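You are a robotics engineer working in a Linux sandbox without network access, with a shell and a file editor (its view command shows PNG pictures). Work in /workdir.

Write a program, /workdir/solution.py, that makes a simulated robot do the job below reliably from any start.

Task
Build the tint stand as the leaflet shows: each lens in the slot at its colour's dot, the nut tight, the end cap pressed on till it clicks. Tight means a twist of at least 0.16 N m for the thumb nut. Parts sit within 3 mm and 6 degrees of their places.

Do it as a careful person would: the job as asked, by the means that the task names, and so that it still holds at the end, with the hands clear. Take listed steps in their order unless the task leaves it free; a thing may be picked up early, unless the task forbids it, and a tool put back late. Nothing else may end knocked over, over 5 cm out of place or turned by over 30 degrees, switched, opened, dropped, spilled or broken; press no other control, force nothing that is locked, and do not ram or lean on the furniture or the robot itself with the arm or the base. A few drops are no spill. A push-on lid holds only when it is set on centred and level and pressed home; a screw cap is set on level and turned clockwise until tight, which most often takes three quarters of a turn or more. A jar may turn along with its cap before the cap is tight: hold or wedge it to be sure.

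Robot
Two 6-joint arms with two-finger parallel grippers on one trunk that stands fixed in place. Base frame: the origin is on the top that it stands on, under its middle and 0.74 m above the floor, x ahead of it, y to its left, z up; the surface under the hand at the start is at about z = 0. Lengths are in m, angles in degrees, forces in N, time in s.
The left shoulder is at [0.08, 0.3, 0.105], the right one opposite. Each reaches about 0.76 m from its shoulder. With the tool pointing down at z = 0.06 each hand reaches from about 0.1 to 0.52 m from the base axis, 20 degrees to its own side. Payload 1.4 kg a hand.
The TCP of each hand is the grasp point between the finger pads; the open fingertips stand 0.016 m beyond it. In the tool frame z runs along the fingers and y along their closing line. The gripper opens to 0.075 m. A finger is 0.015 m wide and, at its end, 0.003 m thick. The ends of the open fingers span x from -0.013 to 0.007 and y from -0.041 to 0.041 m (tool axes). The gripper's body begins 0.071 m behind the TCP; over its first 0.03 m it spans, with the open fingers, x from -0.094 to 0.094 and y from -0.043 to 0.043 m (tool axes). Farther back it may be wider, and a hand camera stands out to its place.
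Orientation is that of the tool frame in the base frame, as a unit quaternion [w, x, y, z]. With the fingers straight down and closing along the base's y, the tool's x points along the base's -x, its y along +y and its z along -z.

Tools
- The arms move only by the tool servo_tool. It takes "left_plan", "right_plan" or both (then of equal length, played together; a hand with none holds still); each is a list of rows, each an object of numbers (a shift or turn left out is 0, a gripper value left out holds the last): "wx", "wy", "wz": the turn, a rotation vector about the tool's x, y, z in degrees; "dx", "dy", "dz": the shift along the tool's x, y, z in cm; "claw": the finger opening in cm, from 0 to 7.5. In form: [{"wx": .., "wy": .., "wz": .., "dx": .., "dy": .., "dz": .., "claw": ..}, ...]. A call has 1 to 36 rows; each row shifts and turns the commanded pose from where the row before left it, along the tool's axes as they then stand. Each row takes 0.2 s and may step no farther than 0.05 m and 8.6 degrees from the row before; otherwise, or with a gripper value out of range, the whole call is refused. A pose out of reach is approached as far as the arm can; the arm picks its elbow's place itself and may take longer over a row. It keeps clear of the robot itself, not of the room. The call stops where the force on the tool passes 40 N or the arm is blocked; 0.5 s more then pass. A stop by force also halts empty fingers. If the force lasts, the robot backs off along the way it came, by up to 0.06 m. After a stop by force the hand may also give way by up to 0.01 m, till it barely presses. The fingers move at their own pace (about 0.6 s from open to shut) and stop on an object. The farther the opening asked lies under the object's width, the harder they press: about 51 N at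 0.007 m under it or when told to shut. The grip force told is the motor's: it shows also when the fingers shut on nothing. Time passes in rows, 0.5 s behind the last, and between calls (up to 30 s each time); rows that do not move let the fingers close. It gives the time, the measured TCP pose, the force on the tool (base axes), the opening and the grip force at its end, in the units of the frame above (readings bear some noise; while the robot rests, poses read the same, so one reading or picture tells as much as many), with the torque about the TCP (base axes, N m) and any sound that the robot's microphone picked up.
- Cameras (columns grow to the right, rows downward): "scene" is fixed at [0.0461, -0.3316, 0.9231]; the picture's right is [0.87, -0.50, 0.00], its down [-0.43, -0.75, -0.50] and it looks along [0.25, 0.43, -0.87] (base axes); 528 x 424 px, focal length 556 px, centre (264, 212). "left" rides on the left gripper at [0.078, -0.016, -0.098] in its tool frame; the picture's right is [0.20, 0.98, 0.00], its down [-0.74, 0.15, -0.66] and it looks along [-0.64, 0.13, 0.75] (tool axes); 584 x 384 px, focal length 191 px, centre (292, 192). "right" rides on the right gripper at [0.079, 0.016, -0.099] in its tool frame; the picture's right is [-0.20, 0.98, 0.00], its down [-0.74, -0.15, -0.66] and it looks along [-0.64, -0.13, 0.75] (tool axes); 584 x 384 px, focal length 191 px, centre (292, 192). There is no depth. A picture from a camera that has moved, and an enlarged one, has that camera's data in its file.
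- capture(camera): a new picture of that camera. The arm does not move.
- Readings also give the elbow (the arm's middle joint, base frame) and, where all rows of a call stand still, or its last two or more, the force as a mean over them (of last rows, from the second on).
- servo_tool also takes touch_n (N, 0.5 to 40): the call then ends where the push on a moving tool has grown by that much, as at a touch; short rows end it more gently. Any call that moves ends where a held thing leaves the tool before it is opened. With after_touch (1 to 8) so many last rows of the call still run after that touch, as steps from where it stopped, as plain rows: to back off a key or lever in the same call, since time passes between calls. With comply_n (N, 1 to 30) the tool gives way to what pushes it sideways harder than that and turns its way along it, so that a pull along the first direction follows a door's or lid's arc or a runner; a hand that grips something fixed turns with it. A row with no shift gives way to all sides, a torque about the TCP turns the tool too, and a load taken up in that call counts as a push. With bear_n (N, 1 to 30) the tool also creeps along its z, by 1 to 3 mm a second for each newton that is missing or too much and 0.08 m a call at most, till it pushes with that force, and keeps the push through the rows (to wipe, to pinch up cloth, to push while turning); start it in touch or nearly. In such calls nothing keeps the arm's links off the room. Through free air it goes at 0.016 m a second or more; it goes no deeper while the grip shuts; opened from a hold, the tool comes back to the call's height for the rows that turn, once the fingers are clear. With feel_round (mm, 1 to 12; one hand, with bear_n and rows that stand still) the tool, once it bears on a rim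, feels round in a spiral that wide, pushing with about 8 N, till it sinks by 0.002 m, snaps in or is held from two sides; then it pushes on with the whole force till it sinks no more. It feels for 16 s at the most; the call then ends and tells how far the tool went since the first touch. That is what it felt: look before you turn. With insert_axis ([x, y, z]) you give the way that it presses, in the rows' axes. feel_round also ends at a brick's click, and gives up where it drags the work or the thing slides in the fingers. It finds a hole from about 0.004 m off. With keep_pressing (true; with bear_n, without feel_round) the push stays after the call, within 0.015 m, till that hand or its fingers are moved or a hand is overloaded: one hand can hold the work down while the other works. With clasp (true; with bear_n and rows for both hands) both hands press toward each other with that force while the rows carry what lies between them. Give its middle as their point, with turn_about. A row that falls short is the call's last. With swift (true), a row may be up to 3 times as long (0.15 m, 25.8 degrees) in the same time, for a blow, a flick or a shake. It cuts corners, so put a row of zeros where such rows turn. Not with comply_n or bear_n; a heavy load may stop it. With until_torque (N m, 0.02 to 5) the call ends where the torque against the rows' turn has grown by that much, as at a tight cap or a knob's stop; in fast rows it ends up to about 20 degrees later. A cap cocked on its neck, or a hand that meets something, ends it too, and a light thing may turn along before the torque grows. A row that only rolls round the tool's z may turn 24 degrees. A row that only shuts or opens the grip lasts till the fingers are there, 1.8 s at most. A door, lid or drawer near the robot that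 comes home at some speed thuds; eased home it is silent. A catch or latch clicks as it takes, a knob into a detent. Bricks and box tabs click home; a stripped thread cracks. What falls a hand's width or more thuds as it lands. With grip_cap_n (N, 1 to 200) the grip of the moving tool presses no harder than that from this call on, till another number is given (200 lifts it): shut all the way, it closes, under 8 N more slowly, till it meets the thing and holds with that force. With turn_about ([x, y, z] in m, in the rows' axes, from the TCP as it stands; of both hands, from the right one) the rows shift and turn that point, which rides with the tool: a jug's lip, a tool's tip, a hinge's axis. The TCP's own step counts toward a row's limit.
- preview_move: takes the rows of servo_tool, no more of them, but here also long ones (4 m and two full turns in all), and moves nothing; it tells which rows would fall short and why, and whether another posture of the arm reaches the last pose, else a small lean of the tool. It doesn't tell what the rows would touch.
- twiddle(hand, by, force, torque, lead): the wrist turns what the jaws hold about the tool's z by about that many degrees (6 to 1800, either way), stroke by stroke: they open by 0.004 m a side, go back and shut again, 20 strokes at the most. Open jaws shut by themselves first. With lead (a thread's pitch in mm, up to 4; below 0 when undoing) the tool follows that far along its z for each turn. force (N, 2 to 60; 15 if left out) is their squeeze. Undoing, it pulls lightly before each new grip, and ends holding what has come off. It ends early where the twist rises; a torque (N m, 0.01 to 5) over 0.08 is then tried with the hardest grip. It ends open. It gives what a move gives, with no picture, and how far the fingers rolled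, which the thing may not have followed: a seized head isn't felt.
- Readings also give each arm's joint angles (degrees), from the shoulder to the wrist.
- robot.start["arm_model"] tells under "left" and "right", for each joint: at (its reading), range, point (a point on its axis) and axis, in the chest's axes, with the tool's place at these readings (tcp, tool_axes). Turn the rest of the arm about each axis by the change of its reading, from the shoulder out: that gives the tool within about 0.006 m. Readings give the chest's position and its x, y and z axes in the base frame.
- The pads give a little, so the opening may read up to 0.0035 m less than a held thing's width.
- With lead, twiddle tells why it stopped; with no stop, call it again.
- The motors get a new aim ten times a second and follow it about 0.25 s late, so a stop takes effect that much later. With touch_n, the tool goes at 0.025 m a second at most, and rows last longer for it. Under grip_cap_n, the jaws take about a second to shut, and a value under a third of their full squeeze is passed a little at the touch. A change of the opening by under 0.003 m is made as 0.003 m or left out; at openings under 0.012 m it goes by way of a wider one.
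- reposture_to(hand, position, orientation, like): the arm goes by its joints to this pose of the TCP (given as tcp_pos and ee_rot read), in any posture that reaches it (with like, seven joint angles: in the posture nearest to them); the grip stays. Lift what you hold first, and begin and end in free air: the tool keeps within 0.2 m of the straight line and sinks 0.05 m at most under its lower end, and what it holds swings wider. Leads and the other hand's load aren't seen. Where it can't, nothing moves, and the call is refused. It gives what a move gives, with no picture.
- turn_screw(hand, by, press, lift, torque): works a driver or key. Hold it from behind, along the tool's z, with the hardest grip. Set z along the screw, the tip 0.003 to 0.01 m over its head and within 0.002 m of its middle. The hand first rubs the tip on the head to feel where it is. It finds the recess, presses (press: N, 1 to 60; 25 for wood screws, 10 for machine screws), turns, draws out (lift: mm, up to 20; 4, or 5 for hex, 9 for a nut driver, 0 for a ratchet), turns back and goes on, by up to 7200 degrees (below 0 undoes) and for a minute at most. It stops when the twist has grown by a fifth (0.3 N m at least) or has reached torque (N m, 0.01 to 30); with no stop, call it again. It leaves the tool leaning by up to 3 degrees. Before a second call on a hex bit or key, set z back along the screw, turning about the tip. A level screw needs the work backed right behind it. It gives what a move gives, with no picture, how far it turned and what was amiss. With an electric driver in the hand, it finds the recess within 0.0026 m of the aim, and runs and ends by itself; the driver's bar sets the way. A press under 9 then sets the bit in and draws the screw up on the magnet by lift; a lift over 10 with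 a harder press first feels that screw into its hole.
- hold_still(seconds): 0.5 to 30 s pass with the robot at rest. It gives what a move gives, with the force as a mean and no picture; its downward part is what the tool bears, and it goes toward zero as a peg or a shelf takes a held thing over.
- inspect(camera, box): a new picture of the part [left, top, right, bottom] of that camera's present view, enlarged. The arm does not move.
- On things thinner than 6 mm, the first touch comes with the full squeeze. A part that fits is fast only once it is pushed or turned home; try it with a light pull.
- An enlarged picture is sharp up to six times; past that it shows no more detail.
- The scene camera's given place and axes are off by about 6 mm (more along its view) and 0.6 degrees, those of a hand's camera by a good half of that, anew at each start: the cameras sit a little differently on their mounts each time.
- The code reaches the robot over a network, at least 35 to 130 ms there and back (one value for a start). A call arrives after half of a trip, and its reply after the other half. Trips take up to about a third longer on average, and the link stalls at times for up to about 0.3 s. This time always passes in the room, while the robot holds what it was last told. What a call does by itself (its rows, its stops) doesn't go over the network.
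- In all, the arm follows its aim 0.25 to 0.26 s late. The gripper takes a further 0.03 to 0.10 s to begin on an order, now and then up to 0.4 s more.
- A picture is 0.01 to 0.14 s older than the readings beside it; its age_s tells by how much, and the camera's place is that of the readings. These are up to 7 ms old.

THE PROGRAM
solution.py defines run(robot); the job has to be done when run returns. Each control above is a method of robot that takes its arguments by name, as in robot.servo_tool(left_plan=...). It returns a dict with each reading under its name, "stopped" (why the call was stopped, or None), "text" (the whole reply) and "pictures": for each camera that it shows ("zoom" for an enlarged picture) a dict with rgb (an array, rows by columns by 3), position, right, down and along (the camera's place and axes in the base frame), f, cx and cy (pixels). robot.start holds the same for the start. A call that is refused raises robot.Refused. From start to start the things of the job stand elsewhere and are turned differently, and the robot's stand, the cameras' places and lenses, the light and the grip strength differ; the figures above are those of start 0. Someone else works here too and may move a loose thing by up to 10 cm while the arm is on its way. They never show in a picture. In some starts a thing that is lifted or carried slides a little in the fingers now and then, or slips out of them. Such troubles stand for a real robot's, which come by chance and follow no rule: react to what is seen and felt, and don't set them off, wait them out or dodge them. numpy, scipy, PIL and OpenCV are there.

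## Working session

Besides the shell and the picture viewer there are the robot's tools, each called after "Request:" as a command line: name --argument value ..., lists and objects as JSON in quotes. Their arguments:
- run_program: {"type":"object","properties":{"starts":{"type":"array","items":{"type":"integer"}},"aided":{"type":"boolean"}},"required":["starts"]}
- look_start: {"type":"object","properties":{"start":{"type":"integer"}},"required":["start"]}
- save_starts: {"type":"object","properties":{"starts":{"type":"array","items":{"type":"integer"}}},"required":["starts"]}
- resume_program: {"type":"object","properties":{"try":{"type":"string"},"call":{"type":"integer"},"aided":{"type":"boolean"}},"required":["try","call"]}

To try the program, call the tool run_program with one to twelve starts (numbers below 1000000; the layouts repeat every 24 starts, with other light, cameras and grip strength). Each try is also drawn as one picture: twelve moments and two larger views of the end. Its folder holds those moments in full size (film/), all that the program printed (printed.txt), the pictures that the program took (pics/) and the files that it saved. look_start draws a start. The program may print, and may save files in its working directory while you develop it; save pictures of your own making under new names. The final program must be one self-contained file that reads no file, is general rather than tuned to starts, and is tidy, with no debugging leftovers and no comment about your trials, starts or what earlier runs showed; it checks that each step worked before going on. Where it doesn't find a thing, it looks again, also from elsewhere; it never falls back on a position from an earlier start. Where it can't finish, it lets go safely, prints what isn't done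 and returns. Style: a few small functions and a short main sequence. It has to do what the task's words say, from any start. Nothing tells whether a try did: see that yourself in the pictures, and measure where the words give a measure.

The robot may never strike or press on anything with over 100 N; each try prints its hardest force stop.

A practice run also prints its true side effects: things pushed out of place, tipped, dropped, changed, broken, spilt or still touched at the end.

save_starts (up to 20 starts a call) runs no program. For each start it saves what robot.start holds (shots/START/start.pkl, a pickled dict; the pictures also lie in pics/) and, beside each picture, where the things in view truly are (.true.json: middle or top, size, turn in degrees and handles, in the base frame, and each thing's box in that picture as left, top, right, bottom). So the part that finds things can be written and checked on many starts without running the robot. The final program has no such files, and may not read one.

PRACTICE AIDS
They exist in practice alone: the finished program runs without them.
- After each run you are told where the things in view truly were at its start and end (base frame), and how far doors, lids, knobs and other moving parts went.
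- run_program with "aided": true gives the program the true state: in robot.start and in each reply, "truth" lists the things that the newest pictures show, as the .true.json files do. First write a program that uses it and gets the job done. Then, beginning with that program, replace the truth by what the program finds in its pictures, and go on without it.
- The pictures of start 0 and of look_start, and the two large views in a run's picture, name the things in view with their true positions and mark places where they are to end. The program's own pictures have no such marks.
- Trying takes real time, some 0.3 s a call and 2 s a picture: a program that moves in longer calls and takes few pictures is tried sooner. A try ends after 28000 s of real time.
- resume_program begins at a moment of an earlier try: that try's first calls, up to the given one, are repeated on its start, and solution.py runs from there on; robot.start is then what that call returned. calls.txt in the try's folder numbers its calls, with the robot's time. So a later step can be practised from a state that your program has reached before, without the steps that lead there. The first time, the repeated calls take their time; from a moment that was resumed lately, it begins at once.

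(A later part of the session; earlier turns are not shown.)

```bash
cd /workdir && awk -F'[][ ]' '$2>=732 && $2<=800' runs/056_start16/log.txt | grep -v '  fit' | cut -c1-220; grep -n -A14 'stop time: 1248.7' runs/056_start16/log.txt | cut -c1-400;  awk -F'[][ ]' '$2>=748 && $2<=790' runs/056_start18/log.txt | cut -c1-170
```

```text
[732 1205s] PECK (-9.5, 3) [-1.4631  3.3042 12.2893  1.7157  2.1578 -4.5572] [-3.3, -2.8, 14.2]
[733 1208s] !! trouble the brown lens does not go into its slot
[733 1208s] recover
[734 1210s] park left
[735 1212s] park right
[736 1219s] check_stand
[738 1219s] survey
[738 1219s] hand_over brown lens
[738 1219s] handing right 0.042 [ 0.      0.01    0.0228  0.7486  0.7486 -1.438 ] [31.4234 -0.8716 83.5747 42.0212 35.6037  4.6062] -0.2150044301657308
[740 1228s] pick left brown lens
[743 1249s] stop time: 1248.7
[743 1249s] !! trouble the left arm was stopped: out of reach
[743 1249s] recover
[744 1251s] park left
[744 1251s] park right
[746 1269s] check_stand
[748 1269s] survey
[748 1269s] hand_over brown lens
[748 1269s] handing right 0.042 [ 0.      0.01    0.0228  0.7486  0.7486 -1.438 ] [ 36.3794 -27.955  115.2956  31.1093  21.7602 -14.3359] -0.21674959566174845
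[750 1277s] pick left brown lens
[752 1282s] stop time: 1281.8
[752 1282s] !! trouble the left arm was stopped: out of reach
[752 1282s] recover
[753 1284s] park left
[755 1293s] park right
[756 1299s] check_stand
[758 1299s] survey
[758 1299s] hand_over brown lens
[758 1299s] handing right 0.042 [ 0.      0.01    0.0228  0.7486  0.7486 -1.438 ] [27.0676 -6.1072 87.5556 45.0198 38.4889  4.0227] -0.21622220585639274
[760 1307s] pick left brown lens
[762 1315s] stop time: 1314.8
[762 1315s] !! trouble the left arm was stopped: out of reach
[762 1315s] recover
[763 1317s] park left
[765 1332s] park right
[766 1337s] check_stand
[768 1337s] survey
[768 1337s] hand_over brown lens
[768 1337s] handing right 0.042 [ 0.      0.01    0.0228  0.7486  0.7486 -1.438 ] [ 37.6813 -23.5319 104.7695  32.0069  38.8263  -8.9163] -0.21550871195332122
[770 1346s] pick left brown lens
[783 1369s] park right
[785 1373s] hand_over brown lens
[785 1373s] handing left 0.004 [-0.0016  0.      0.0546  0.      2.8972  0.    ] [-38.2204 -13.5368 124.57   -13.5413 -33.4929 -41.9721] -2.250707572075494
[787 1379s] pick right brown lens
[796 1392s] park left
[798 1397s] lens choice dips [(-9.5, 7.5), (9.5, 7.5)]
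790:[743 1249s] stop time: 1248.7
791-left_tcp_pos: [0.5444, -0.0256, 0.2143]
792-left_ee_rot: [0.452, 0.831, 0.18, 0.269]
793-left_wrist_force: [-6.0, 6.3, -1.6]
794-left_ft_torque: [0.01, 0.07, -0.01]
795-left_grip_width: 0.0557
796-left_finger_force: 0.0
797-left_joint angles: [34.7, 19.7, 0.0, 94.1, 3.3, 79.0, -114.1]
798-left_elbow: [0.1501, 0.238, 0.3539]
799-left hand out of reach, approached as far as the arm can: row 16 (row 16: the arm would meet the other arm; short by 0.016 m and 4.0 degrees)
800-right_tcp_pos: [0.4219, -0.0187, 0.3381]
801-right_ee_rot: [-0.489, 0.857, -0.112, 0.119]
802-right_wrist_force: [2.8, -5.2, 0.2]
803-right_ft_torque: [-0.14, 0.03, -0.05]
804-right_grip_width: 0.0029
[748 1254s]   fit right small tier 0.96 [-0.1  0.1  0.3  0.3  0.1  0. ] [ 0.2389 -0.0007  0.087 ] -95
[748 1254s]   fit right grey lens 0.9 [-0.2 -0.1  0.4 -0.1 -0.1 -0.1] [0.2423 0.0303 0.0916] 174
[748 1254s] PECK (-9.5, 3) [-0.522  -0.1225  0.7018 -0.4451 -0.3476 -0.8781] [0.9, -0.6, 0.9]
[748 1254s] square 7.774820789200229
[750 1256s]   fit left small tier 0.84 [-0.  -0.  -0.  -0.  -0.  -0.1] [ 0.2389 -0.0006  0.0869] -88
[751 1256s]   fit right small tier 0.71 [-0.  -0.   0.   0.   0.  -0.4] [ 0.2389 -0.0006  0.087 ] -88
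[751 1256s] square 0.43094760546226135
[754 1261s]   fit left small tier 0.84 [-0.  0. -0. -0. -0.  0.] [ 0.2389 -0.0006  0.0869] -88
[754 1261s]   fit left grey lens 0.58 [-0.2  0.1  0.  -1.   0.1 -1.1] [0.238  0.0304 0.0909] -179
[754 1261s]   fit left grey lens 0.72 [-0.1  1.9  0.1 -1.2  0.  -4.7] [0.238  0.0286 0.091 ] 177
[754 1261s]   fit left grey lens 0.88 [ 1.7  2.5  0.9 -1.   1.1 -6.5] [0.2362 0.0279 0.0919] 175
[755 1261s]   fit right small tier 0.69 [-0.  0.  0.  0.  0. -0.] [ 0.2389 -0.0006  0.087 ] -88
[755 1261s]   fit right small tier 0.94 [ 0.1 -0.3  0.   0.   0.  -7.1] [ 0.2386 -0.0007  0.0869] -95
[755 1261s]   fit right grey lens 0.73 [-1.1 -0.2 -0.2 -0.  -2.6 -0.3] [0.2404 0.0279 0.0916] 169
[755 1261s] park left
[756 1269s] SEATED 0.7426017008040878 [ 0.9015  2.4576  0.6974 -1.181  -1.3012 -5.9785]
[756 1269s] !! trouble the grey lens does not sit right
[756 1269s] recover
[756 1269s] park left
[757 1270s] park right
[758 1272s] check_stand
[759 1272s]   fit left small tier 0.95 [-0.8 -0.3 -0.1  0.  -0.  -0.1] [0.2384 0.0001 0.0869] -95
[759 1272s]   fit left large tier 0.89 [ 0.1  0.1 -0.   0.  -0.1 -0.5] [0.2382 0.001  0.029 ] -87
[759 1272s]   fit left stand 0.69 [-0.   0.3 -0.  -0.  -0.  -0. ] [0.2378 0.0002 0.0004] -88
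[759 1272s]   fit left stand 0.66 [ 2.5  0.2  0.  -0.  -0.   0. ] [ 0.2378 -0.0022  0.0005] -88
[759 1272s]   fit left stand 0.66 [10.3  0.3 -0.  -0.  -0.   0. ] [ 0.2381 -0.0101  0.0004] -88
[760 1272s]   fit right small tier 0.92 [ 0.5  0.3 -0.  -0.   0.  -0. ] [ 0.2388 -0.0004  0.0869] -95
[760 1272s]   fit right large tier 0.93 [ 0.4 -0.2 -0.1  0.  -0.  -0.1] [0.2384 0.0001 0.0289] -87
[760 1272s]   fit right stand 0.76 [-0.1  0.1  0.  -0.   0.  -0. ] [ 0.238  -0.0003  0.0005] -88
[760 1272s] survey
[760 1272s] lens choice 0 0 5 -8.1
[760 1272s] pick left grey lens
[763 1278s]   fit left stand 0.69 [ 0.1 -0.3 -0.   0.   0.   0. ] [ 0.2377 -0.0004  0.0004] -88
[763 1278s]   fit left stand 0.7 [ 0.2 -0.6 -0.   0.   0.   0. ] [ 0.2374 -0.0005  0.0005] -88
[763 1278s]   fit left stand 0.69 [ 0.2 -1.2 -0.   0.   0.   0. ] [ 0.2368 -0.0005  0.0005] -88
[764 1278s]   fit left grey lens 0.62 [ 0.1  0.4  0.2 -0.2 -0.2  0.6] [0.2399 0.0277 0.0918] 169
[764 1278s]   fit left grey lens 0.74 [ 0.   0.2  0.  -1.6 -0.   1.5] [0.24   0.0279 0.0916] 170
[764 1278s]   fit left grey lens 0.89 [-3.1  0.3  5.2 -1.5 -2.3  1.8] [0.2432 0.0271 0.0967] 171
[766 1281s]   fit left stand 0.78 [-0.1  0.  -0.  -0.  -0.   0. ] [ 0.2377 -0.0004  0.0004] -88
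[767 1281s]   fit left grey lens 0.82 [ 0.8 -1.4  1.  -0.4  0.3  0.4] [0.2426 0.0277 0.098 ] 171
[771 1287s] stop time: 1287.2
[771 1287s] !! trouble the left arm was stopped: stopped in row 2 (left hand): the force on the tool passed its limit at 43 N (the readings are from after the stop); the 
[771 1287s] recover
[773 1291s] park left
[774 1295s] park right
[775 1297s] check_stand
[776 1297s]   fit left small tier 0.94 [-0.1  0.2 -0.   0.  -0.  -0.4] [ 0.2386 -0.0002  0.0869] -96
[776 1297s]   fit left large tier 0.88 [-0.   0.4 -0.   0.  -0.1 -0.2] [0.2387 0.0003 0.0288] -88
[776 1297s]   fit left stand 0.68 [ 0.   0.1 -0.  -0.   0.   0. ] [ 0.2384 -0.0001  0.0004] -89
[776 1297s]   fit left stand 0.65 [-0.1  0.2 -0.  -0.   0.  -0. ] [0.2385 0.     0.0004] -89
[776 1297s]   fit left stand 0.64 [ 7.7  0.2 -0.  -0.  -0.  -0. ] [ 0.2387 -0.0077  0.0004] -89
[777 1297s]   fit right small tier 0.92 [ 1.2 -0.5 -0.  -0.  -0.  -0.3] [ 0.2384 -0.0013  0.0869] -96
[777 1297s]   fit right large tier 0.96 [ 0.  -0.1 -0.  -0.  -0.  -0.1] [ 0.2381 -0.0008  0.0288] -88
[777 1297s]   fit right stand 0.74 [-0.1  0.1  0.  -0.   0.   0. ] [ 0.2377 -0.0011  0.0004] -89
[777 1297s] survey
[777 1297s] lens choice 0 0 5 -7.3
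[777 1297s] pick left grey lens
[780 1303s]   fit left stand 0.72 [-0.1 -0.2 -0.   0.   0.  -0. ] [ 0.2375 -0.001   0.0004] -89
[781 1303s]   fit left grey lens 0.42 [ 0.1  0.7  0.8  0.1  0.3 -0. ] [0.2426 0.0261 0.0987] 170
[781 1303s]   fit left grey lens 0.91 [ 0.8 -1.6 -0.9  3.  -0.5  3.1] [0.2422 0.0286 0.0972] 174
[783 1305s]   fit left stand 0.71 [ 0.   0.   0.  -0.  -0.   0.1] [ 0.2375 -0.001   0.0004] -89
[784 1305s]   fit left grey lens 0.84 [ 0.3 -0.4 -0.9 -0.1 -1.1  0.1] [0.2418 0.0296 0.0963] 174
[788 1311s]   fit left grey lens 0.87 [1.7 0.1 1.8 0.1 0.9 0.3] [0.2416 0.0301 0.1191] -6
[788 1311s] lens choice dips [(-9.5, 7.5), (9.5, 7.5)]
[790 1313s]   fit left small tier 0.98 [-0.   0.   0.  -0.  -0.  -0.9] [ 0.2381 -0.0011  0.0869] -97
[790 1313s]   fit left grey lens 0.75 [ 0.3 -0.1 -0.1 -0.3 -0.2  0. ] [0.2446 0.0285 0.1189] -6
```

```bash
cd /workdir && awk -F'[][ ]' '$2>=790 && $2<=860' runs/056_start18/log.txt | grep -E 'square|PECK|SEATED|small tier' | cut -c1-170; for f in runs/05[456]*/log.txt; do echo $f $(grep square $f | awk '{printf "%.0f ", $4}'); done
```

```text
[790 1313s]   fit left small tier 0.98 [-0.   0.   0.  -0.  -0.  -0.9] [ 0.2381 -0.0011  0.0869] -97
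[791 1313s]   fit right small tier 0.91 [ 0.1 -0.1 -0.1 -0.1 -0.   0. ] [ 0.238  -0.0012  0.0868] -97
[795 1319s]   fit left small tier 0.98 [-0.1  0.  -0.  -0.  -0.  -0. ] [ 0.238  -0.0011  0.0868] -97
[796 1319s]   fit right small tier 0.91 [ 0. -0. -0. -0.  0.  0.] [ 0.238  -0.0011  0.0868] -97
[802 1333s]   fit left small tier 0.98 [ 0.  -0.   0.  -0.1  0.  -0.2] [ 0.238  -0.0011  0.0868] -97
[803 1333s]   fit right small tier 0.94 [ 0.  -0.1 -0.1  0.1 -0.   0.2] [ 0.2379 -0.0012  0.0867] -97
[803 1333s] PECK (-9.5, 7.5) [-0.5542  0.3266  0.9187 -0.3464  0.2688  0.0554] [-1.9, 4.1, -2.7]
[803 1333s] square 8.141816973940005
[805 1335s]   fit left small tier 1.0 [ 0.  -0.  -0.   0.  -0.  -2.4] [ 0.2379 -0.0012  0.0867] -91
[806 1335s]   fit right small tier 0.93 [-0.1 -0.1  0.   0.1 -0.2 -0.2] [ 0.2379 -0.0011  0.0867] -91
[806 1335s] square 2.5740671556073575
[808 1337s]   fit left small tier 1.0 [-0.  -0.   0.  -0.   0.  -0.4] [ 0.2378 -0.0011  0.0867] -89
[809 1337s]   fit right small tier 0.95 [-0.1 -0.   0.  -0.   0.   0.2] [ 0.2378 -0.0011  0.0867] -89
[809 1337s] square 0.11761163782809828
[812 1341s]   fit left small tier 0.98 [-0.  0.  0. -0. -0. -0.] [ 0.2379 -0.001   0.0867] -89
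[813 1341s]   fit right small tier 0.96 [-0. -0.  0. -0.  0.  0.] [ 0.2378 -0.001   0.0867] -89
[814 1347s] SEATED 0.911561651425867 [-0.0381  0.0114  0.024   0.0723 -0.1124  1.9909]
[827 1365s]   fit right small tier 0.95 [-0.5 -0.1  0.1  0.  -0.  -0. ] [ 0.2376 -0.0007  0.0868] -89
[828 1365s]   fit left small tier 0.98 [-0.   0.1  0.  -0.   0.1  0. ] [ 0.2377 -0.0006  0.0868] -89
[831 1369s]   fit right small tier 0.93 [ 0.1  0.   0.  -0.   0.   0. ] [ 0.2377 -0.0007  0.0868] -89
[832 1369s]   fit left small tier 0.45 [ 0.  0. -0. -0.  0. -0.] [ 0.2377 -0.0007  0.0868] -89
[832 1369s]   fit left small tier 1.0 [ 0.7  1.6  0.  -0.   0.  -0. ] [ 0.2393 -0.0014  0.0869] -89
[835 1379s]   fit left small tier 0.99 [ 0.   0.2 -0.1  0.   1.4  0.1] [ 0.2413 -0.0025  0.0868] -89
[836 1379s]   fit right small tier 0.36 [-0.4 -0.4 -0.   0.  -0.  -0. ] [ 0.2409 -0.0022  0.0868] -89
[836 1379s]   fit right small tier 0.94 [-1.4 -2.8 -0.1  0.   0.1  0.2] [ 0.2385 -0.0012  0.0868] -88
[836 1379s] PECK (9.5, 7.5) [ 4.4685  0.2531 10.3137 -0.0068 -0.4104 -0.4665] [1.1, -2.0, 19.6]
[838 1382s]   fit right small tier 0.85 [-0.  -0.   0.  -0.  -0.2  0.2] [ 0.2384 -0.0012  0.0868] -88
[839 1382s]   fit left small tier 0.88 [ 0.9  2.3  0.1  0.  -0.2 -0.2] [ 0.2408 -0.002   0.0869] -88
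[842 1386s]   fit right small tier 0.94 [ 0.3 -0.1  0.  -0.  -0.1 -0.1] [ 0.2406 -0.0024  0.0869] -88
[843 1386s]   fit left small tier 0.6 [ 0.1 -0.  -0.  -0.2 -0.  -0.5] [ 0.2406 -0.0025  0.0869] -89
[843 1386s]   fit left small tier 1.0 [-0.4  1.3 -0.  -0.  -0.3  0. ] [ 0.2419 -0.002   0.0869] -88
[846 1396s]   fit left small tier 0.98 [ 0.   0.1  0.2 -0.1 -0.3  6.6] [ 0.2433 -0.0035  0.0871] -82
[847 1396s]   fit right small tier 0.61 [-1.  -0.5 -0.1 -0.   0.  -0. ] [ 0.2426 -0.0027  0.0871] -82
[847 1396s]   fit right small tier 0.87 [-1.7 -1.8 -0.  -0.   0.1 -0.3] [ 0.2412 -0.0021  0.0871] -82
[847 1396s] PECK (-9.5, 7.5) [ 2.0546 -3.9673  0.1972  0.2559 -0.6933 -6.48  ] [-2.8, -3.1, -2.0]
[847 1396s] square -6.809598423023341
[849 1398s]   fit left small tier 0.99 [0.8 1.7 0.  0.1 0.1 1.4] [ 0.2429 -0.0029  0.0871] -87
[850 1398s]   fit right small tier 0.87 [-0.1 -0.1  0.   0.   0.  -0.1] [ 0.2429 -0.0027  0.0871] -87
[850 1398s] square -1.3526007980968129
[853 1402s]   fit left small tier 1.0 [-0.   0.1  0.  -0.  -0.1  0. ] [ 0.2429 -0.0027  0.0872] -87
[854 1402s]   fit right small tier 0.88 [-0.3  0.   0.   0.  -0.  -0. ] [ 0.243  -0.0025  0.0872] -87
[855 1407s] SEATED 0.8904983244590124 [ 0.0075 -0.007   0.0146  3.726   0.0445 -0.4865]
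runs/054_start24/log.txt -0 -1 -1 -0 10 2 -0 -3 -2 -1 -1 3 2 8 3 -1 -1 -3 -2 -0 2
runs/054_start25/log.txt -0 0 0 -1 0 9 2 -1 -2 -3 -1 1 1 1 1
runs/054_start27/log.txt 0 1 1 0 -0 -0 -1 -3 -1 1 0 0 0
runs/054_start28/log.txt 0 -0 9 0 -0 -0 -0 -0 -1 1 1 1 -1
runs/055_start48/log.txt 2 1 1 -5 -4 -3 7 6 2 7 2 0 0 1 7 2 -0 1 -0 -1 -1 -0 -1
runs/055_start49/log.txt -3 -2 -0 0 9 3 0 2 1 1 1 1 0 0 1 -0 1 2 1
runs/055_start50/log.txt 0 1 8 1 -0 0 7 2 -0 0 0 -3 -2 0 2 1 3 2 -0 0
runs/055_start51/log.txt 1 2 2 1 0 -1 -2 -2 -1 0 2 1 1 -0 -2 0 -0 0
runs/055_start52/log.txt -0 -0 -1 -2 -1 -3 -3 -0 -0 -9 -2 -0 -0 -2 -0 -2 -1 -0 -1
runs/055_start53/log.txt 1 2 2 0 0 -1 -1 7 2 -0 -1 -3 -3 -1 -1 -1 -1 -2 -1 -1 1
runs/055_start54/log.txt 0 4 1 1 1 -4 -2 -0 -1 -0 -0 -7 -3 2 1 0 -5 -1 -1 -2 -0
runs/055_start55/log.txt -5 -2 -0 0 1 -0 0 0 -0 -1 0 -2 -1 -1
runs/055_start56/log.txt 2 1 1 1 -0 8 3 0 -2 -0 -0 1 0 -1 -1 -1
runs/055_start57/log.txt -0 -1 -1 -1 8 3 0 -1 -2 -0 -0 8 0 -2 -0 1 -1
runs/055_start58/log.txt -0 -1 1 1 8 3 -0 -1 0 0 -1 0 -0 0
runs/055_start59/log.txt -0 1 2 1 -0 -0 0 -0 -4 -2 -0 0 9 5 3 23 5 3 20 4 2 15 4 2 5 2 1
runs/056_start12/log.txt 2 1 1 -4 -2 1 0 1 1 1 -0 -0 1 1 1
runs/056_start13/log.txt 2 1 -0 -1 -0 1 1 0 -5 -1 2 2 0 2 1 -2 0 0 -1
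runs/056_start14/log.txt -1 -0 2 1 1
runs/056_start15/log.txt -1 2 1 2 1 1
runs/056_start16/log.txt 1 1 3 1 1 -0 4 2 0 0 7 1 2 0 -8 -3 -0 -0 0
runs/056_start17/log.txt
runs/056_start18/log.txt -4 -3 0 3 1 2 1 0 0 -0 0 -8 -1 -1 2 0 -0 8 0 8 3 0 -7 -1
runs/056_start19/log.txt -1 -1 -0 -0 8 2 0 9 3 -0 -2 -2 -0 -1 2 2 0 -1 -0 -0 -4 -2 1
runs/056_start20/log.txt -0 -1 -1 -1 -1 -3 -1 -0 -0 7 2 0 0 7 3 0 -1 -0
runs/056_start21/log.txt 0 1 1 2 2 0 2 1 -0 -1 -1 0 5 1 1 2 2 0 -8 -7 -8
runs/056_start22/log.txt
runs/056_start23/log.txt 1 0 -2 -2 -1 -1 0 -1 -1 -1 -1 1 2 1 0 1
```

```bash
cd /workdir && n=$(grep -n 'square' runs/056_start21/log.txt | tail -3 | head -1 | cut -d: -f1); sed -n "$((n-22)),$((n+26))p" runs/056_start21/log.txt | cut -c1-150; grep -E 'tier' runs/056_start21/log.txt | tail -5 | cut -c1-150; cat runs/056_start21/printed.txt | tail -30
```

```text
[774 1343s]   fit left grey lens 0.86 [ 0.2 -0.1 -0.7  0.  -0.6  0. ] [ 0.2428 -0.0286  0.1085] -174
[774 1343s] line up [-1.4  2.5  1.9  8.   9.4  0.1]
[780 1358s]   fit left small tier 0.99 [ 0.1 -0.1 -0.2  0.2 -0.1  1.3] [0.2394 0.0035 0.0868] 98
[780 1358s]   fit left grey lens 0.79 [-0.2  0.7  1.2  0.1  0.2 -0. ] [ 0.2507 -0.0284  0.0997] -174
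[781 1358s]   fit right small tier 0.95 [-0.   0.  -0.   0.1 -0.   0. ] [0.2394 0.0036 0.0867] 98
[781 1358s]   fit right grey lens 0.83 [ 0.  0. -0.  0.  0. -0.] [ 0.2508 -0.0282  0.0998] -174
[781 1358s] PECK (-9.5, 7.5) [-6.6399  1.8272  9.6321  0.1205  3.0632 -1.8171] [-4.0, -1.2, 15.5]
[783 1361s]   fit right small tier 0.96 [-0.  -0.   0.   0.  -0.  -2.4] [0.2394 0.0036 0.0867] 96
[783 1361s]   fit right grey lens 0.78 [ 0.1 -0.1  0.  -0.1  0.   0. ] [ 0.2421 -0.031   0.1069] -174
[784 1361s]   fit left small tier 0.98 [-0.  -0.1  0.  -0.3  0.1 -0.4] [0.2395 0.0036 0.0868] 95
[784 1361s]   fit left grey lens 0.86 [-0.1 -0.  -0.3  0.  -0.3 -0. ] [ 0.242  -0.0309  0.1067] -174
[784 1361s] line up [-1.6  5.1  0.3  2.8  9.1  0.9]
[789 1369s]   fit right small tier 0.88 [ 0.  -0.2  0.1  0.   0.   0.1] [0.2397 0.0036 0.0868] 95
[789 1369s]   fit right grey lens 0.77 [ 0.   0.  -0.  -0.   0.   0.1] [ 0.2399 -0.0293  0.1067] -178
[790 1369s]   fit left small tier 0.99 [ 0.  -0.   0.  -0.1  0.  -0. ] [0.2398 0.0036 0.0868] 95
[790 1369s]   fit left grey lens 0.91 [-0.1 -0.  -0.1 -0.   0.1  0. ] [ 0.2401 -0.0292  0.1065] -178
[790 1369s] line up [ 0.4  3.3 -0.4 -0.8 -0.1 -3.4]
[796 1384s]   fit left small tier 0.99 [ 0.  -0.2 -0.  -0.2  0.3  1. ] [0.2399 0.0036 0.0868] 96
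[796 1384s]   fit left grey lens 0.94 [-0.9  0.4  0.3  0.  -0.  -0.1] [ 0.2433 -0.027   0.0917] -173
[797 1384s]   fit right small tier 0.93 [ 0.1 -0.   0.   0.  -0.   0. ] [0.2399 0.0037 0.0868] 96
[797 1384s]   fit right grey lens 0.74 [ 0.  0. -0.  0.  0.  0.] [ 0.2434 -0.0279  0.0913] -173
[797 1384s] PECK (-9.5, 3) [ 0.0271  0.7237  0.6088  0.6146 -0.258   0.4236] [1.7, 0.8, 1.4]
[797 1384s] square -7.840178825467031
[799 1386s]   fit left small tier 0.98 [-0.   0.1 -0.   0.   0.1  7.4] [0.2399 0.0035 0.0868] 96
[800 1386s]   fit right small tier 0.94 [ 0.  0.  0.  0. -0.  0.] [0.2399 0.0036 0.0868] 96
[800 1386s] square -7.389406938847942
[802 1388s]   fit left small tier 0.99 [-0.   0.  -0.  -0.   0.   8.2] [0.2399 0.0035 0.0868] 97
[803 1388s]   fit right small tier 0.91 [ 0.5  0.3 -0.   0.  -0.1  0.1] [0.2396 0.0039 0.0868] 97
[803 1388s] square -8.310885257840624
[805 1391s]   fit left small tier 0.98 [-0.   0.  -0.  -0.   0.1  8.3] [0.2396 0.0038 0.0868] 97
[806 1391s]   fit right small tier 0.93 [ 0.5  0.2 -0.   0.  -0.   0. ] [0.2394 0.0042 0.0867] 97
[809 1394s]   fit left small tier 0.62 [ 0.1 -0.1  0.  -0.   0.   0. ] [0.2394 0.0043 0.0868] 97
[809 1394s]   fit left small tier 0.61 [ 0.  -0.1 -0.  -0.   0.   0.9] [0.2394 0.0042 0.0867] 98
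[809 1394s]   fit left small tier 0.98 [ 0.1 -0.3 -0.  -0.   0.  -9.2] [0.2396 0.0044 0.0867] 87
[809 1394s]   fit left grey lens 0.91 [-0.  -0.2  0.1 -1.2 -0.1  0.1] [ 0.2383 -0.0265  0.0907] 178
[810 1394s]   fit right small tier 0.92 [-1.6 -1.3  0.  -0.  -0.   0.1] [0.2409 0.0032 0.0867] 88
[810 1394s]   fit right grey lens 0.44 [ 0.1  0.3  0.  -0.9 -0.  -0.2] [ 0.2396 -0.0284  0.0907] 178
[810 1394s]   fit right grey lens 0.93 [ 0.2  0.1  0.  -3.2  0.  -0.3] [ 0.2394 -0.0282  0.0907] 177
[810 1394s] park right
[811 1403s] SEATED 0.9082941431890236 [ 0.1917  0.2534  0.0998 -4.4012 -0.0316 -0.1114]
[811 1403s] DONE grey lens real 1555 [0.24   0.0031 0.0001] 88.17251776825555
[811 1403s] pick right spacer
[815 1413s]   fit right spacer 0.97 [-0.2 -0.  -0.  -0.   0.  -0. ] [ 0.3036 -0.3194 -0.    ] 0
[817 1416s]   fit right spacer 0.96 [-0. -0.  0. -0.  0. -0.] [ 0.3036 -0.3195 -0.    ] 0
[821 1422s]   fit right spacer 0.81 [ 0.  -0.3  0.4 -0.3  0.1  0. ] [ 0.3036 -0.318   0.0279] 1
[823 1428s]   fit right stand 0.84 [ 0.1  0.3 -0.   0.  -0.   0.1] [0.2396 0.0033 0.0002] 88
[823 1428s]   fit right spacer 0.88 [-0.  -0.   0.1 -0.1 -0.  -0. ] [0.2421 0.0012 0.2106] 73
[824 1428s]   fit left stand 0.43 [ 0.  -0.2 -0.   0.   0.   0.3] [0.2398 0.0033 0.0001] 89
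[824 1428s]   fit left stand 0.65 [ 0.3 -0.5 -0.   0.   0.   0.1] [0.2402 0.0036 0.0001] 88
[806 1391s]   fit right small tier 0.93 [ 0.5  0.2 -0.   0.  -0.   0. ] [0.2394 0.0042 0.0867] 97
[809 1394s]   fit left small tier 0.62 [ 0.1 -0.1  0.  -0.   0.   0. ] [0.2394 0.0043 0.0868] 97
[809 1394s]   fit left small tier 0.61 [ 0.  -0.1 -0.  -0.   0.   0.9] [0.2394 0.0042 0.0867] 98
[809 1394s]   fit left small tier 0.98 [ 0.1 -0.3 -0.  -0.   0.  -9.2] [0.2396 0.0044 0.0867] 87
[810 1394s]   fit right small tier 0.92 [-1.6 -1.3  0.  -0.  -0.   0.1] [0.2409 0.0032 0.0867] 88
The tint stand is built.
```

```bash
cd /workdir && grep -E 'square|SEATED|DONE|trouble' runs/055_start59/log.txt | tail -42 | cut -c1-150;  n=$(grep -n 'square 2[23]' runs/055_start59/log.txt | head -1 | cut -d: -f1); sed -n "$((n-32)),$((n+14))p" runs/055_start59/log.txt | cut -c1-150
```

```text
[609 1034s] !! trouble injected slip
[691 1245s] !! trouble the right arm was stopped: stopped in row 6 (right hand): the arm was blocked (hand on something outside); the commanded pose i
[713 1285s] !! trouble the right arm was stopped: stopped in row 5 (right hand): the arm was blocked; the commanded pose is now the measured one
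[741 1330s] !! trouble the right arm was stopped: stopped in row 6 (right hand): the arm was blocked; the commanded pose is now the measured one
[891 1553s] !! trouble the right arm was stopped: stopped in row 6 (right hand): the force on the tool passed its limit at 40 N (the readings are from
[899 1573s] !! trouble no free way for the left arm
[915 1616s] CHECKPOINT 915 DONE brown lens real 2479 cpu 147
[938 1654s] square 9.467389654298442 [('spind', -5.0), ('large', -1.0), ('small', 1.0)] [5, 5, 5, 5, 5, 0, 0, 5, 0, 5]
[941 1657s] square 4.690296972316537 [('spind', -5.0), ('large', -1.0), ('small', 5.0)] [5, 5, 5, 5, 5, 0, 0, 5, 1, 5]
[944 1659s] square 2.8969674826468563 [('spind', -5.0), ('large', -1.0), ('small', 7.0)] [5, 5, 5, 5, 5, 0, 0, 5, 2, 5]
[952 1672s] SEATED True [  6.6089  -3.1303   2.8532  -5.6058   4.5913 -19.0723] [('spind', -5.0), ('large', -1.0), ('small', -13.0)] [5, 3, 5, 5, 5, 0
[952 1672s] !! trouble the grey lens does not sit right
[990 1727s] square 23.17656670125757 [('spind', -5.0), ('large', -1.0), ('small', -14.0)] [5, 4, 5, 5, 5, 0, 0, 5, 1, 5]
[993 1730s] square 5.102449972543996 [('spind', -5.0), ('large', -1.0), ('small', 4.0)] [5, 4, 5, 5, 5, 0, 0, 5, 1, 5]
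[996 1732s] square 2.7154311926226233 [('spind', -5.0), ('large', 0.0), ('small', 7.0)] [5, 4, 5, 5, 5, 0, 0, 5, 2, 5]
[1004 1745s] SEATED True [-1.6445 -3.2326  1.4885 -5.8478  4.2204  0.05  ] [('spind', -4.0), ('large', 1.0), ('small', -10.0)] [5, 5, 5, 5, 5, 0, 0, 5
[1004 1745s] !! trouble the grey lens does not sit right
[1034 1785s] square 19.7555148235839 [('spind', -4.0), ('large', 1.0), ('small', -10.0)] [5, 5, 5, 5, 5, 0, 0, 5, 1, 5]
[1037 1788s] square 3.9032698684488953 [('spind', -4.0), ('large', 1.0), ('small', 6.0)] [5, 5, 5, 5, 5, 0, 0, 5, 1, 5]
[1040 1790s] square 2.2958817955660074 [('spind', -4.0), ('large', 1.0), ('small', 8.0)] [5, 5, 5, 5, 5, 0, 0, 5, 2, 5]
[1048 1803s] SEATED True [ 0.0442 -1.7342  2.1686  3.1392  3.1611 -8.4484] [('spind', -4.0), ('large', 1.0), ('small', -5.0)] [5, 5, 5, 5, 5, 0, 0, 5,
[1048 1803s] !! trouble the grey lens does not sit right
[1062 1821s] !! trouble the left arm was stopped: stopped in row 4 (left hand): the force on the tool passed its limit at 41 N (the readings are from 
[1091 1871s] square 14.754975516357554 [('spind', -4.0), ('large', -1.0), ('small', -8.0)] [5, 5, 5, 5, 5, 0, 0, 5, 1, 5]
[1094 1874s] square 3.8198843508953897 [('spind', -4.0), ('large', 0.0), ('small', 3.0)] [5, 5, 5, 5, 5, 0, 0, 5, 0, 5]
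[1097 1876s] square 2.407729636581519 [('spind', -4.0), ('large', 0.0), ('small', 4.0)] [5, 5, 5, 5, 5, 0, 0, 5, 1, 5]
[1105 1889s] SEATED True [-0.0587 -0.0503  0.0308  0.0104 -0.2315 -0.4322] [('spind', -4.0), ('large', 0.0), ('small', 5.0)] [5, 5, 5, 5, 5, 0, 0, 5, 
[1105 1889s] CHECKPOINT 1105 DONE grey lens real 2944 cpu 176
[1133 1940s] square 5.256418225824166 [('spind', -4.0), ('large', -1.0), ('small', 2.0)] [5, 5, 5, 5, 5, 0, 0, 5, 1, 0, 5]
[1136 1942s] square 1.5003495400612024 [('spind', -4.0), ('large', 0.0), ('small', 5.0)] [5, 5, 5, 5, 5, 0, 0, 5, 1, 0, 5]
[1139 1944s] square 0.8929960822522459 [('spind', -4.0), ('large', 0.0), ('small', 6.0)] [5, 5, 5, 5, 5, 0, 0, 5, 1, 0, 5]
[1146 1973s] SEATED True [ 0.25   -0.1252  0.0228  2.0768  0.9142 -0.7544] [('spind', -4.0), ('large', 0.0), ('small', 5.0)] [5, 5, 5, 5, 5, 0, 0, 5, 
[1146 1973s] CHECKPOINT 1146 DONE grey lens real 3062 cpu 189
[1179 2024s] CHECKPOINT 1179 DONE spacer real 3116 cpu 192
[1207 2067s] CHECKPOINT 1207 DONE drum real 3162 cpu 195
[1360 2505s] CHECKPOINT 1360 DONE nut real 3924 cpu 202
[1372 2525s] !! trouble injected slip
[1444 2679s] !! trouble no pose to move the cap
[1448 2683s] !! trouble no pose to move the cap
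[1452 2687s] !! trouble no pose to move the cap
[1456 2691s] !! trouble no pose to move the cap
[1460 2695s] !! trouble no pose to move the cap
[963 1684s]   fit left grey lens 0.63 moved [ 0.   0.1  0.  -0.3 -0.5 -0.1] err [ 8.5 -3.5 -1. ] dyaw -88 tilt 5 z [0.09, 0.141]
[963 1684s]   fit left grey lens 0.87 moved [-2.2 -1.4 -0.3 -1.9 -1.2 -3.4] err [ 5.9 -3.8 -1.1] dyaw -91 tilt 5 z [0.09, 0.141]
[967 1690s]   fit left grey lens 0.76 moved [0.2 0.3 1.4 0.1 0.6 0.3] err [ 3.4 -2.1  0.7] dyaw -90 tilt 4 z [0.119, 0.17]
[967 1690s] lens choice dips [(9.5, 7.5), (-9.5, 7.5)]
[969 1692s]   fit left small tier 0.96 moved [-0.3 -0.1  0.  -0.1 -0.  -0.1] err [ 2.9 -3.1  0.6] dyaw -0 tilt 0 z [0.086, 0.116]
[969 1692s]   fit left grey lens 0.76 moved [-0.1  0.1 -0.1  0.1  0.2  0. ] err [ 5.2 -2.5  0.3] dyaw -90 tilt 11 z [0.115, 0.171]
[970 1692s]   fit right small tier 0.97 moved [ 0.   0.  -0.   0.  -0.  -0.3] err [ 2.9 -3.2  0.6] dyaw -0 tilt 0 z [0.086, 0.116]
[970 1692s]   fit right grey lens 0.86 moved [-1.2 -0.1  0.6 -0.1 -0.2  0.2] err [ 4.2 -2.2  1.1] dyaw -90 tilt 11 z [0.115, 0.171]
[970 1692s] line up [-3.8 -2.  11.9  0.1 -0.3  0.3]
[975 1699s]   fit left small tier 0.93 moved [ 0.2 -0.2  0.  -0.  -0.  -0. ] err [ 2.7 -3.3  0.6] dyaw -0 tilt 0 z [0.086, 0.116]
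[975 1699s]   fit left grey lens 0.74 moved [-0.  -0.  -0.  -0.1 -0.   0. ] err [ 2.4 -3.5  1.4] dyaw -90 tilt 11 z [0.103, 0.16]
[976 1699s]   fit right small tier 0.96 moved [ 0.  0. -0.  0. -0. -0.] err [ 2.7 -3.4  0.6] dyaw -0 tilt 0 z [0.086, 0.116]
[976 1699s]   fit right grey lens 0.83 moved [ 0.4  0.  -0.2  0.  -0.  -0. ] err [ 2.7 -3.6  0.2] dyaw -90 tilt 11 z [0.103, 0.16]
[976 1699s] line up [ 0.9  0.1  0.8  0.  -0.3  0. ]
[981 1712s]   fit left small tier 0.95 moved [-0.1  0.  -0.  -0.2  0.1 -0.1] err [ 2.7 -3.3  0.6] dyaw -1 tilt 0 z [0.086, 0.116]
[981 1712s]   fit left grey lens 0.78 moved [ 0. -0.  0. -0.  0. -0.] err [ 3.4 -2.9  0.9] dyaw -90 tilt 3 z [0.099, 0.152]
[982 1712s]   fit right small tier 0.97 moved [ 0.   0.1 -0.2 -0.  -0.1 -0.3] err [ 2.8 -3.3  0.4] dyaw -1 tilt 0 z [0.086, 0.116]
[982 1712s]   fit right grey lens 0.5 moved [-0.5  0.   0.3 -0.   0.1  0.1] err [ 3.1 -2.8  0.9] dyaw -90 tilt 3 z [0.099, 0.152]
[982 1712s]   fit right grey lens 0.59 moved [-0.3  0.   0.2 -1.3  0.3  0.3] err [ 3.5 -2.4  0.8] dyaw -90 tilt 3 z [0.099, 0.152]
[982 1712s]   fit right grey lens 0.61 moved [-0.3 -0.3 -0.9 -6.6 -1.3  7. ] err [ 3.1 -0.3 -0.5] dyaw -83 tilt 3 z [0.099, 0.152]
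[982 1712s] PECK (9.5, 7.5) [ 7.5225 -4.7854 10.4574 -2.6789 -2.0287  0.8216] [-1.2, -0.6, 10.4]
[984 1715s]   fit left small tier 0.95 moved [ 0.   0.   0.   0.  -0.   0.1] err [ 2.8 -3.4  0.4] dyaw -1 tilt 0 z [0.086, 0.116]
[984 1715s]   fit left grey lens 0.77 moved [ 0.  -0.   0.   1.2  0.2 -0.4] err [ 3.7 -3.2  0.9] dyaw -90 tilt 2 z [0.108, 0.159]
[985 1715s]   fit right small tier 0.96 moved [-0.  0. -0.  0. -0.  0.] err [ 2.8 -3.3  0.4] dyaw -1 tilt 0 z [0.086, 0.116]
[985 1715s]   fit right grey lens 0.7 moved [-0.  -0.  -0.   0.1 -0.3  0.1] err [ 3.1 -3.1  1. ] dyaw -90 tilt 2 z [0.108, 0.159]
[985 1715s]   fit right grey lens 0.83 moved [-0.   0.  -0.   0.7 -0.3  0.1] err [ 3.1 -3.4  1. ] dyaw -90 tilt 2 z [0.108, 0.159]
[985 1715s] line up [1.1 2.3 2.3 9.4 9.  0.2]
[989 1727s]   fit left small tier 0.97 moved [-0.  -0.   0.   0.   0.1  0.3] err [ 2.8 -3.3  0.4] dyaw -0 tilt 0 z [0.086, 0.116]
[989 1727s]   fit left grey lens 0.85 moved [ 0.1 -0.1 -0.1 -0.6 -0.1 -0.2] err [ 3.7 -3.3  0.2] dyaw -90 tilt 1 z [0.091, 0.142]
[990 1727s]   fit right small tier 0.97 moved [ 0. -0. -0.  0. -0. -0.] err [ 2.8 -3.3  0.4] dyaw -0 tilt 0 z [0.086, 0.116]
[990 1727s]   fit right grey lens 0.84 moved [-0.1  0.   0.1  0.1 -0.  -0. ] err [ 3.4 -3.3  0.3] dyaw -90 tilt 1 z [0.091, 0.142]
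[990 1727s] PECK (-9.5, 7.5) [-0.0626 -0.3798  1.8441 -0.5029 -0.3751 -0.7532] [-1.5, 3.5, -2.9]
[990 1727s] square 23.17656670125757 [('spind', -5.0), ('large', -1.0), ('small', -14.0)] [5, 4, 5, 5, 5, 0, 0, 5, 1, 5]
[992 1730s]   fit left small tier 0.93 moved [ 0.3  0.   0.1  0.   0.  -4.7] err [ 2.9 -3.5  0.4] dyaw -0 tilt 0 z [0.086, 0.116]
[993 1730s]   fit right small tier 0.97 moved [ 0.  -0.1 -0.  -0.   0.  -0.4] err [ 2.8 -3.6  0.4] dyaw -0 tilt 0 z [0.086, 0.116]
[993 1730s] square 5.102449972543996 [('spind', -5.0), ('large', -1.0), ('small', 4.0)] [5, 4, 5, 5, 5, 0, 0, 5, 1, 5]
[995 1732s]   fit left small tier 0.94 moved [ 0.  -0.   0.   0.   0.  -2.6] err [ 2.8 -3.6  0.5] dyaw -1 tilt 0 z [0.086, 0.116]
[996 1732s]   fit right small tier 0.96 moved [-0.  -0.  -0.  -0.   0.  -0.2] err [ 2.8 -3.6  0.5] dyaw -1 tilt 0 z [0.086, 0.116]
[996 1732s] square 2.7154311926226233 [('spind', -5.0), ('large', 0.0), ('small', 7.0)] [5, 4, 5, 5, 5, 0, 0, 5, 2, 5]
[998 1734s]   fit left small tier 0.96 moved [-0.  -0.1  0.  -0.  -0.  -0.9] err [ 3.6 -3.6  0.5] dyaw -1 tilt 0 z [0.086, 0.116]
[999 1734s]   fit right small tier 0.74 moved [-0.1  0.  -0.   0.   0.  -0. ] err [ 3.6 -3.4  0.4] dyaw -1 tilt 0 z [0.086, 0.116]
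[1002 1738s]   fit left small tier 0.85 moved [ 0.  -0.2 -0.  -0.  -0.  -0. ] err [ 3.5 -3.5  0.4] dyaw 18 tilt 0 z [0.086, 0.116]
[1002 1738s]   fit left grey lens 0.23 moved [ 0.   0.  -0.  -0.1 -0.  -0.4] err [-5.7 -3.5  0.6] dyaw -75 tilt 0 z [0.09, 0.141]
[1002 1738s]   fit left grey lens 0.27 moved [ 0.   0.3  0.  -0.1 -0.  -2.3] err [-5.7 -3.3  0.6] dyaw -77 tilt 0 z [0.09, 0.141]
[1002 1738s]   fit left grey lens 0.62 moved [  3.1  -2.1   2.6  -0.7   3.5 -14.2] err [-0.7 -4.9  3.1] dyaw -89 tilt 0 z [0.09, 0.141]
[1003 1738s]   fit right small tier 0.42 moved [-0.  0. -0.  0. -0.  0.] err [ 3.5 -3.4  0.4] dyaw 18 tilt 0 z [0.086, 0.116]
[1003 1738s]   fit right small tier 0.68 moved [-0.2 -0.7 -0.   0.  -0.  -2.4] err [ 2.7 -3.3  0.4] dyaw 15 tilt 0 z [0.086, 0.116]
```

```bash
cd /workdir && for f in runs/055*/log.txt; do echo $f; grep -E "spind" $f | tail -2 | cut -c1-260; done; cat dev/harness.py | head -80
```

```text
runs/055_start48/log.txt
[1445 2868s]    stack [('spindle base', [0.255, -0.001, 0.1], -6.0, 0), ('large tier', [0.255, -0.001, 0.043], -8.0, 0), ('small tier', [0.255, -0.001, 0.101], -7.0, 0)]
[1477 2931s]    stack [('spindle base', [0.255, -0.001, 0.1], -6.0, 0), ('large tier', [0.255, -0.001, 0.043], -8.0, 0), ('small tier', [0.255, 0.0, 0.101], -7.0, 0)]
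runs/055_start49/log.txt
[1147 2169s]    stack [('spindle base', [0.244, 0.006, 0.1], 0.0, 0), ('large tier', [0.244, 0.006, 0.043], 2.0, 0), ('small tier', [0.244, 0.005, 0.101], 0.0, 0)]
[1176 2230s]    stack [('spindle base', [0.244, 0.006, 0.1], 0.0, 0), ('large tier', [0.244, 0.006, 0.043], 2.0, 0), ('small tier', [0.244, 0.005, 0.101], 0.0, 0)]
runs/055_start50/log.txt
[1368 2746s] H 0.16556412150423053 [('spind', -1.0), ('large', -8.0), ('small', -9.0)] [5, 0, 0, 0, 0, 0, 0, 0, 0, 0, 0, 0]
[1381 2788s] H 0.16474507273257652 [('spind', -1.0), ('large', -8.0), ('small', -9.0)] [0, 5, 0, 0, 0, 5, 0, 4, 0, 0, 0, 0]
runs/055_start51/log.txt
[742 1393s] square 0.2581008864159087 [('spind', -3.0), ('large', -3.0), ('small', -3.0)] [5, 0, 0, 5, 0, 0, 0, 0, 0, 0, 0]
[748 1414s] SEATED True [ 0.1973 -0.8296  0.1438 -4.1872  0.5638 -1.3906] [('spind', -3.0), ('large', -3.0), ('small', -3.0)] [5, 0, 0, 5, 0, 0, 0, 4, 0, 0, 0]
runs/055_start52/log.txt
[1174 2430s]    stack [('spindle base', [0.221, -0.017, 0.1], -27.0, 0), ('large tier', [0.221, -0.017, 0.043], -27.0, 0), ('small tier', [0.221, -0.017, 0.101], -27.0, 0)]
[1203 2489s]    stack [('spindle base', [0.221, -0.017, 0.1], -27.0, 0), ('large tier', [0.221, -0.017, 0.043], -27.0, 0), ('small tier', [0.221, -0.017, 0.101], -27.0, 0)]
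runs/055_start53/log.txt
[1072 2090s]    stack [('spindle base', [0.226, -0.004, 0.1], -14.0, 0), ('large tier', [0.226, -0.004, 0.043], -14.0, 0), ('small tier', [0.227, -0.004, 0.101], -15.0, 0)]
[1104 2159s]    stack [('spindle base', [0.226, -0.004, 0.1], -14.0, 0), ('large tier', [0.226, -0.003, 0.043], -14.0, 0), ('small tier', [0.227, -0.004, 0.101], -15.0, 0)]
runs/055_start54/log.txt
[1255 2322s]    stack [('spindle base', [0.229, -0.012, 0.1], -94.0, 0), ('large tier', [0.228, -0.012, 0.043], -92.0, 0), ('small tier', [0.229, -0.013, 0.101], -93.0, 0)]
[1288 2387s]    stack [('spindle base', [0.229, -0.012, 0.1], -94.0, 0), ('large tier', [0.229, -0.012, 0.043], -92.0, 0), ('small tier', [0.229, -0.013, 0.101], -93.0, 0)]
runs/055_start55/log.txt
[1041 1983s]    stack [('spindle base', [0.246, 0.015, 0.1], -7.0, 0), ('large tier', [0.246, 0.015, 0.043], -6.0, 0), ('small tier', [0.246, 0.015, 0.101], -6.0, 0)]
[1073 2044s]    stack [('spindle base', [0.246, 0.015, 0.1], -7.0, 0), ('large tier', [0.246, 0.015, 0.043], -6.0, 0), ('small tier', [0.246, 0.015, 0.101], -6.0, 0)]
runs/055_start56/log.txt
[1108 2264s]    stack [('spindle base', [0.244, 0.017, 0.1], -177.0, 0), ('large tier', [0.244, 0.017, 0.043], -177.0, 0), ('small tier', [0.244, 0.018, 0.101], -175.0, 0)]
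[1144 2336s]    stack [('spindle base', [0.244, 0.018, 0.1], -177.0, 0), ('large tier', [0.244, 0.017, 0.043], -177.0, 0), ('small tier', [0.244, 0.018, 0.101], -175.0, 0)]
runs/055_start57/log.txt
[1049 2142s] H 0.17190778155467148 [('spind', 180.0), ('large', 179.0), ('small', -179.0), ('tier ', 65.0)] [5, 0, 5, 0, 0, 0, 0, 0, 0, 0, 0, 0]
[1052 2150s]    stack [('spindle base', [0.227, -0.022, 0.1], 180.0, 0), ('large tier', [0.227, -0.022, 0.043], 179.0, 0), ('small tier', [0.227, -0.022, 0.101], -179.0, 0)]
runs/055_start58/log.txt
[1073 2104s]    stack [('spindle base', [0.229, -0.005, 0.1], 179.0, 0), ('large tier', [0.229, -0.004, 0.043], 179.0, 0), ('small tier', [0.229, -0.005, 0.101], 179.0, 0)]
[1106 2168s]    stack [('spindle base', [0.229, -0.004, 0.1], 179.0, 0), ('large tier', [0.229, -0.004, 0.043], 179.0, 0), ('small tier', [0.229, -0.005, 0.101], 179.0, 0)]
runs/055_start59/log.txt
[1357 2498s] H 0.16948507656307849 [('spind', -13.0), ('large', -10.0), ('small', -7.0)] [5, 5, 5, 0, 5, 0, 3, 0, 0, 0, 0]
[1360 2505s]    stack [('spindle base', [0.235, -0.016, 0.1], -13.0, 0), ('large tier', [0.235, -0.016, 0.043], -10.0, 0), ('small tier', [0.235, -0.016, 0.101], -7.0, 0)]
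"""dev harness: logs, overlays, checkpoints"""
import sys,os,pickle,time,json,traceback
sys.path.insert(0,'/workdir/dev')
os.environ['OMP_NUM_THREADS']='1'; os.environ['OPENBLAS_NUM_THREADS']='1'
import tint; from tint import *
from mot import watchdog
cv2.setNumThreads(1)
np.set_printoptions(precision=4,suppress=True,linewidth=200)
LOG=None; G={'n':0,'t':0,'truth':[],'pic':0,'t0':time.time(),'scene':None}
def note(*a):
    if a[0]=='DONE':
        a[2].done=a[3]; checkpoint(a[2],'DONE '+str(a[1]))
        if a[1].kind!='lens': note('   stack',[(t['name'],t['centre'],t['yaw'],t['tilt']) for t in G['truth'] if t['name'] in('spindle base','large tier','small tier')])
        return
    if a[0] in('H','square','SEATED'): a=a+([(t['name'][:5],t['yaw']) for t in G['truth'] if t['name'] in('spindle base','large tier','small tier','name drum','tier spacer') and abs(t['centre'][1])<.03],[t['tilt'] for t in G['truth'] if t['name']=='sample lens' and t['centre'][2]>.05])
    print('[%d %.0fs]'%(G['n'],G['t']),*a,file=LOG,flush=True)
tint.note=note
NAMES={'stand':'spindle base','collar':'foot collar','large tier':'large tier','small tier':'small tier','lens':'sample lens','spacer':'tier spacer','drum':'name drum','nut':'thumb nut','cap':'end cap','rack':'sample holder'}
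def centre(thing,x=None):
    return apply(thing.pose(x),np.array([[0,0,thing.shape.height/2]]))[0]
def truth_of(thing,x=None):
    c=centre(thing,x); T=[t for t in G['truth'] if NAMES.get(thing.kind,'?') in t['name']]
    return min(T,key=lambda t:norm(np.array(t['centre'])-c)) if T else None
def terr(thing,x=None):
    t=truth_of(thing,x)
    if t is None: return ''
    return 'err %s dyaw %.0f tilt %s z %s'%(((centre(thing,x)-t['centre'])*1000).round(1),(bearing(thing.pose(x))-t['yaw']+90+180)%360-180,t['tilt'],t['foot_top_z'])
class Wrap:
    def __init__(s,robot): s._r=robot; s.start=robot.start; s.Refused=robot.Refused
    def __getattr__(s,name):
        f=getattr(s._r,name)
        def call(**k):
            r=f(**k); G['n']+=1; G['t']=r.get('time',G['t'])
            if r.get('truth') is not None: G['truth']=r['truth']
            h=[l for l in r.get('text','').split('\n') if 'heard' in l]
            if h: note(*h)
            return r
        return call
def draw(scene,picture,thing,x,text):
    im=picture.rgb.copy()
    e=scene.visible_edges(picture,thing,x); u=picture.pixels(apply(inv(picture.arm.camera(x))@thing.pose(x),e[:,:3]))
    for a in u.round().astype(int): cv2.circle(im,tuple(a.tolist()),1,(0,255,0),-1)
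    cv2.putText(im,text,(4,20),0,.6,(255,0,0),2); return im
_fit=Scene.fit
def fit(scene,picture,thing,*a):
    before=thing.pose()
    q,x,P=_fit(scene,picture,thing,*a)
    if thing in scene.things and (q or 0)>(.4 if G.get('survey') else -1):
        G['pic']+=1; name='%04d_%03d_%s'%(G['n'],G['pic'],thing.kind.replace(' ','_'))
        note('  fit',picture.arm.name,thing,q and round(q,2),'moved',(untwist(inv(before)@thing.pose(x))*np.repeat([1000,1/DEG],3)).round(1),terr(thing,x))
        if q is not None:
            cv2.imwrite('ov/'+name+'.jpg',draw(scene,picture,thing,x,'%d %s %.2f'%(G['n'],thing,q))[...,::-1])
            if G.get('raw'): pickle.dump(dict(rgb=picture.rgb,f=picture.f,c=picture.centre,cam=picture.arm.camera(x),pose=thing.pose(x),kind=thing.kind),open('ov/'+name+'.pkl','wb'))
    return q,x,P
Scene.fit=fit
_play=Arm.play
def play(arm,path,*a,**k):
    a0=arm.aim
    try: return _play(arm,path,*a,**k)
    finally:
        with open('plays.jsonl','a') as f: f.write(json.dumps(dict(n=G['n'],side=arm.side,a0=a0.tolist(),aim=arm.aim.tolist(),cmd=inverse(arm.side,arm.sent).tolist(),q=arm.q.tolist(),h=arm.heading.tolist(),tag=G.get('tag'),F=arm.reply[arm.name+'_wrist_force'],ja=arm.reply[arm.name+'_joint angles'],el=arm.reply[arm.name+'_elbow'],pos=arm.reply[arm.name+'_tcp_pos'],rot=arm.reply[arm.name+'_ee_rot']))+'\n')
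Arm.play=play
def traced(name,quiet=False):
    f=getattr(tint,name)
    def g(*a,**k):
        note(name,*[str(getattr(v,'name',v)) for v in a if isinstance(v,(Thing,Arm,str))])
        old=G.get('survey'); G['survey']=quiet or old
        try: return f(*a,**k)
        except Trouble as e: note('!! Trouble in',name,e); raise
        finally: G['survey']=old
    setattr(tint,name,g)
def checkpoint(scene,tag,extra=None):
    R=[a.robot for a in scene.arms]; rep=[a.reply for a in scene.arms]
    for a in scene.arms: a.robot=None; a.reply={k:v for k,v in a.reply.items() if k!='pictures'}
    pickle.dump((scene,G['n'],extra),open('ck_%d.pkl'%G['n'],'wb')); note('CHECKPOINT',G['n'],tag,'real %.0f cpu %.0f'%(time.time()-G['t0'],time.process_time()))
    for a,r,p in zip(scene.arms,R,rep): a.robot=r; a.reply=p
def restore(robot,path):
    scene,n,extra=pickle.load(open(path,'rb')); G['n']=n
    for a in scene.arms: a.robot=robot
    scene.troubles=0
```

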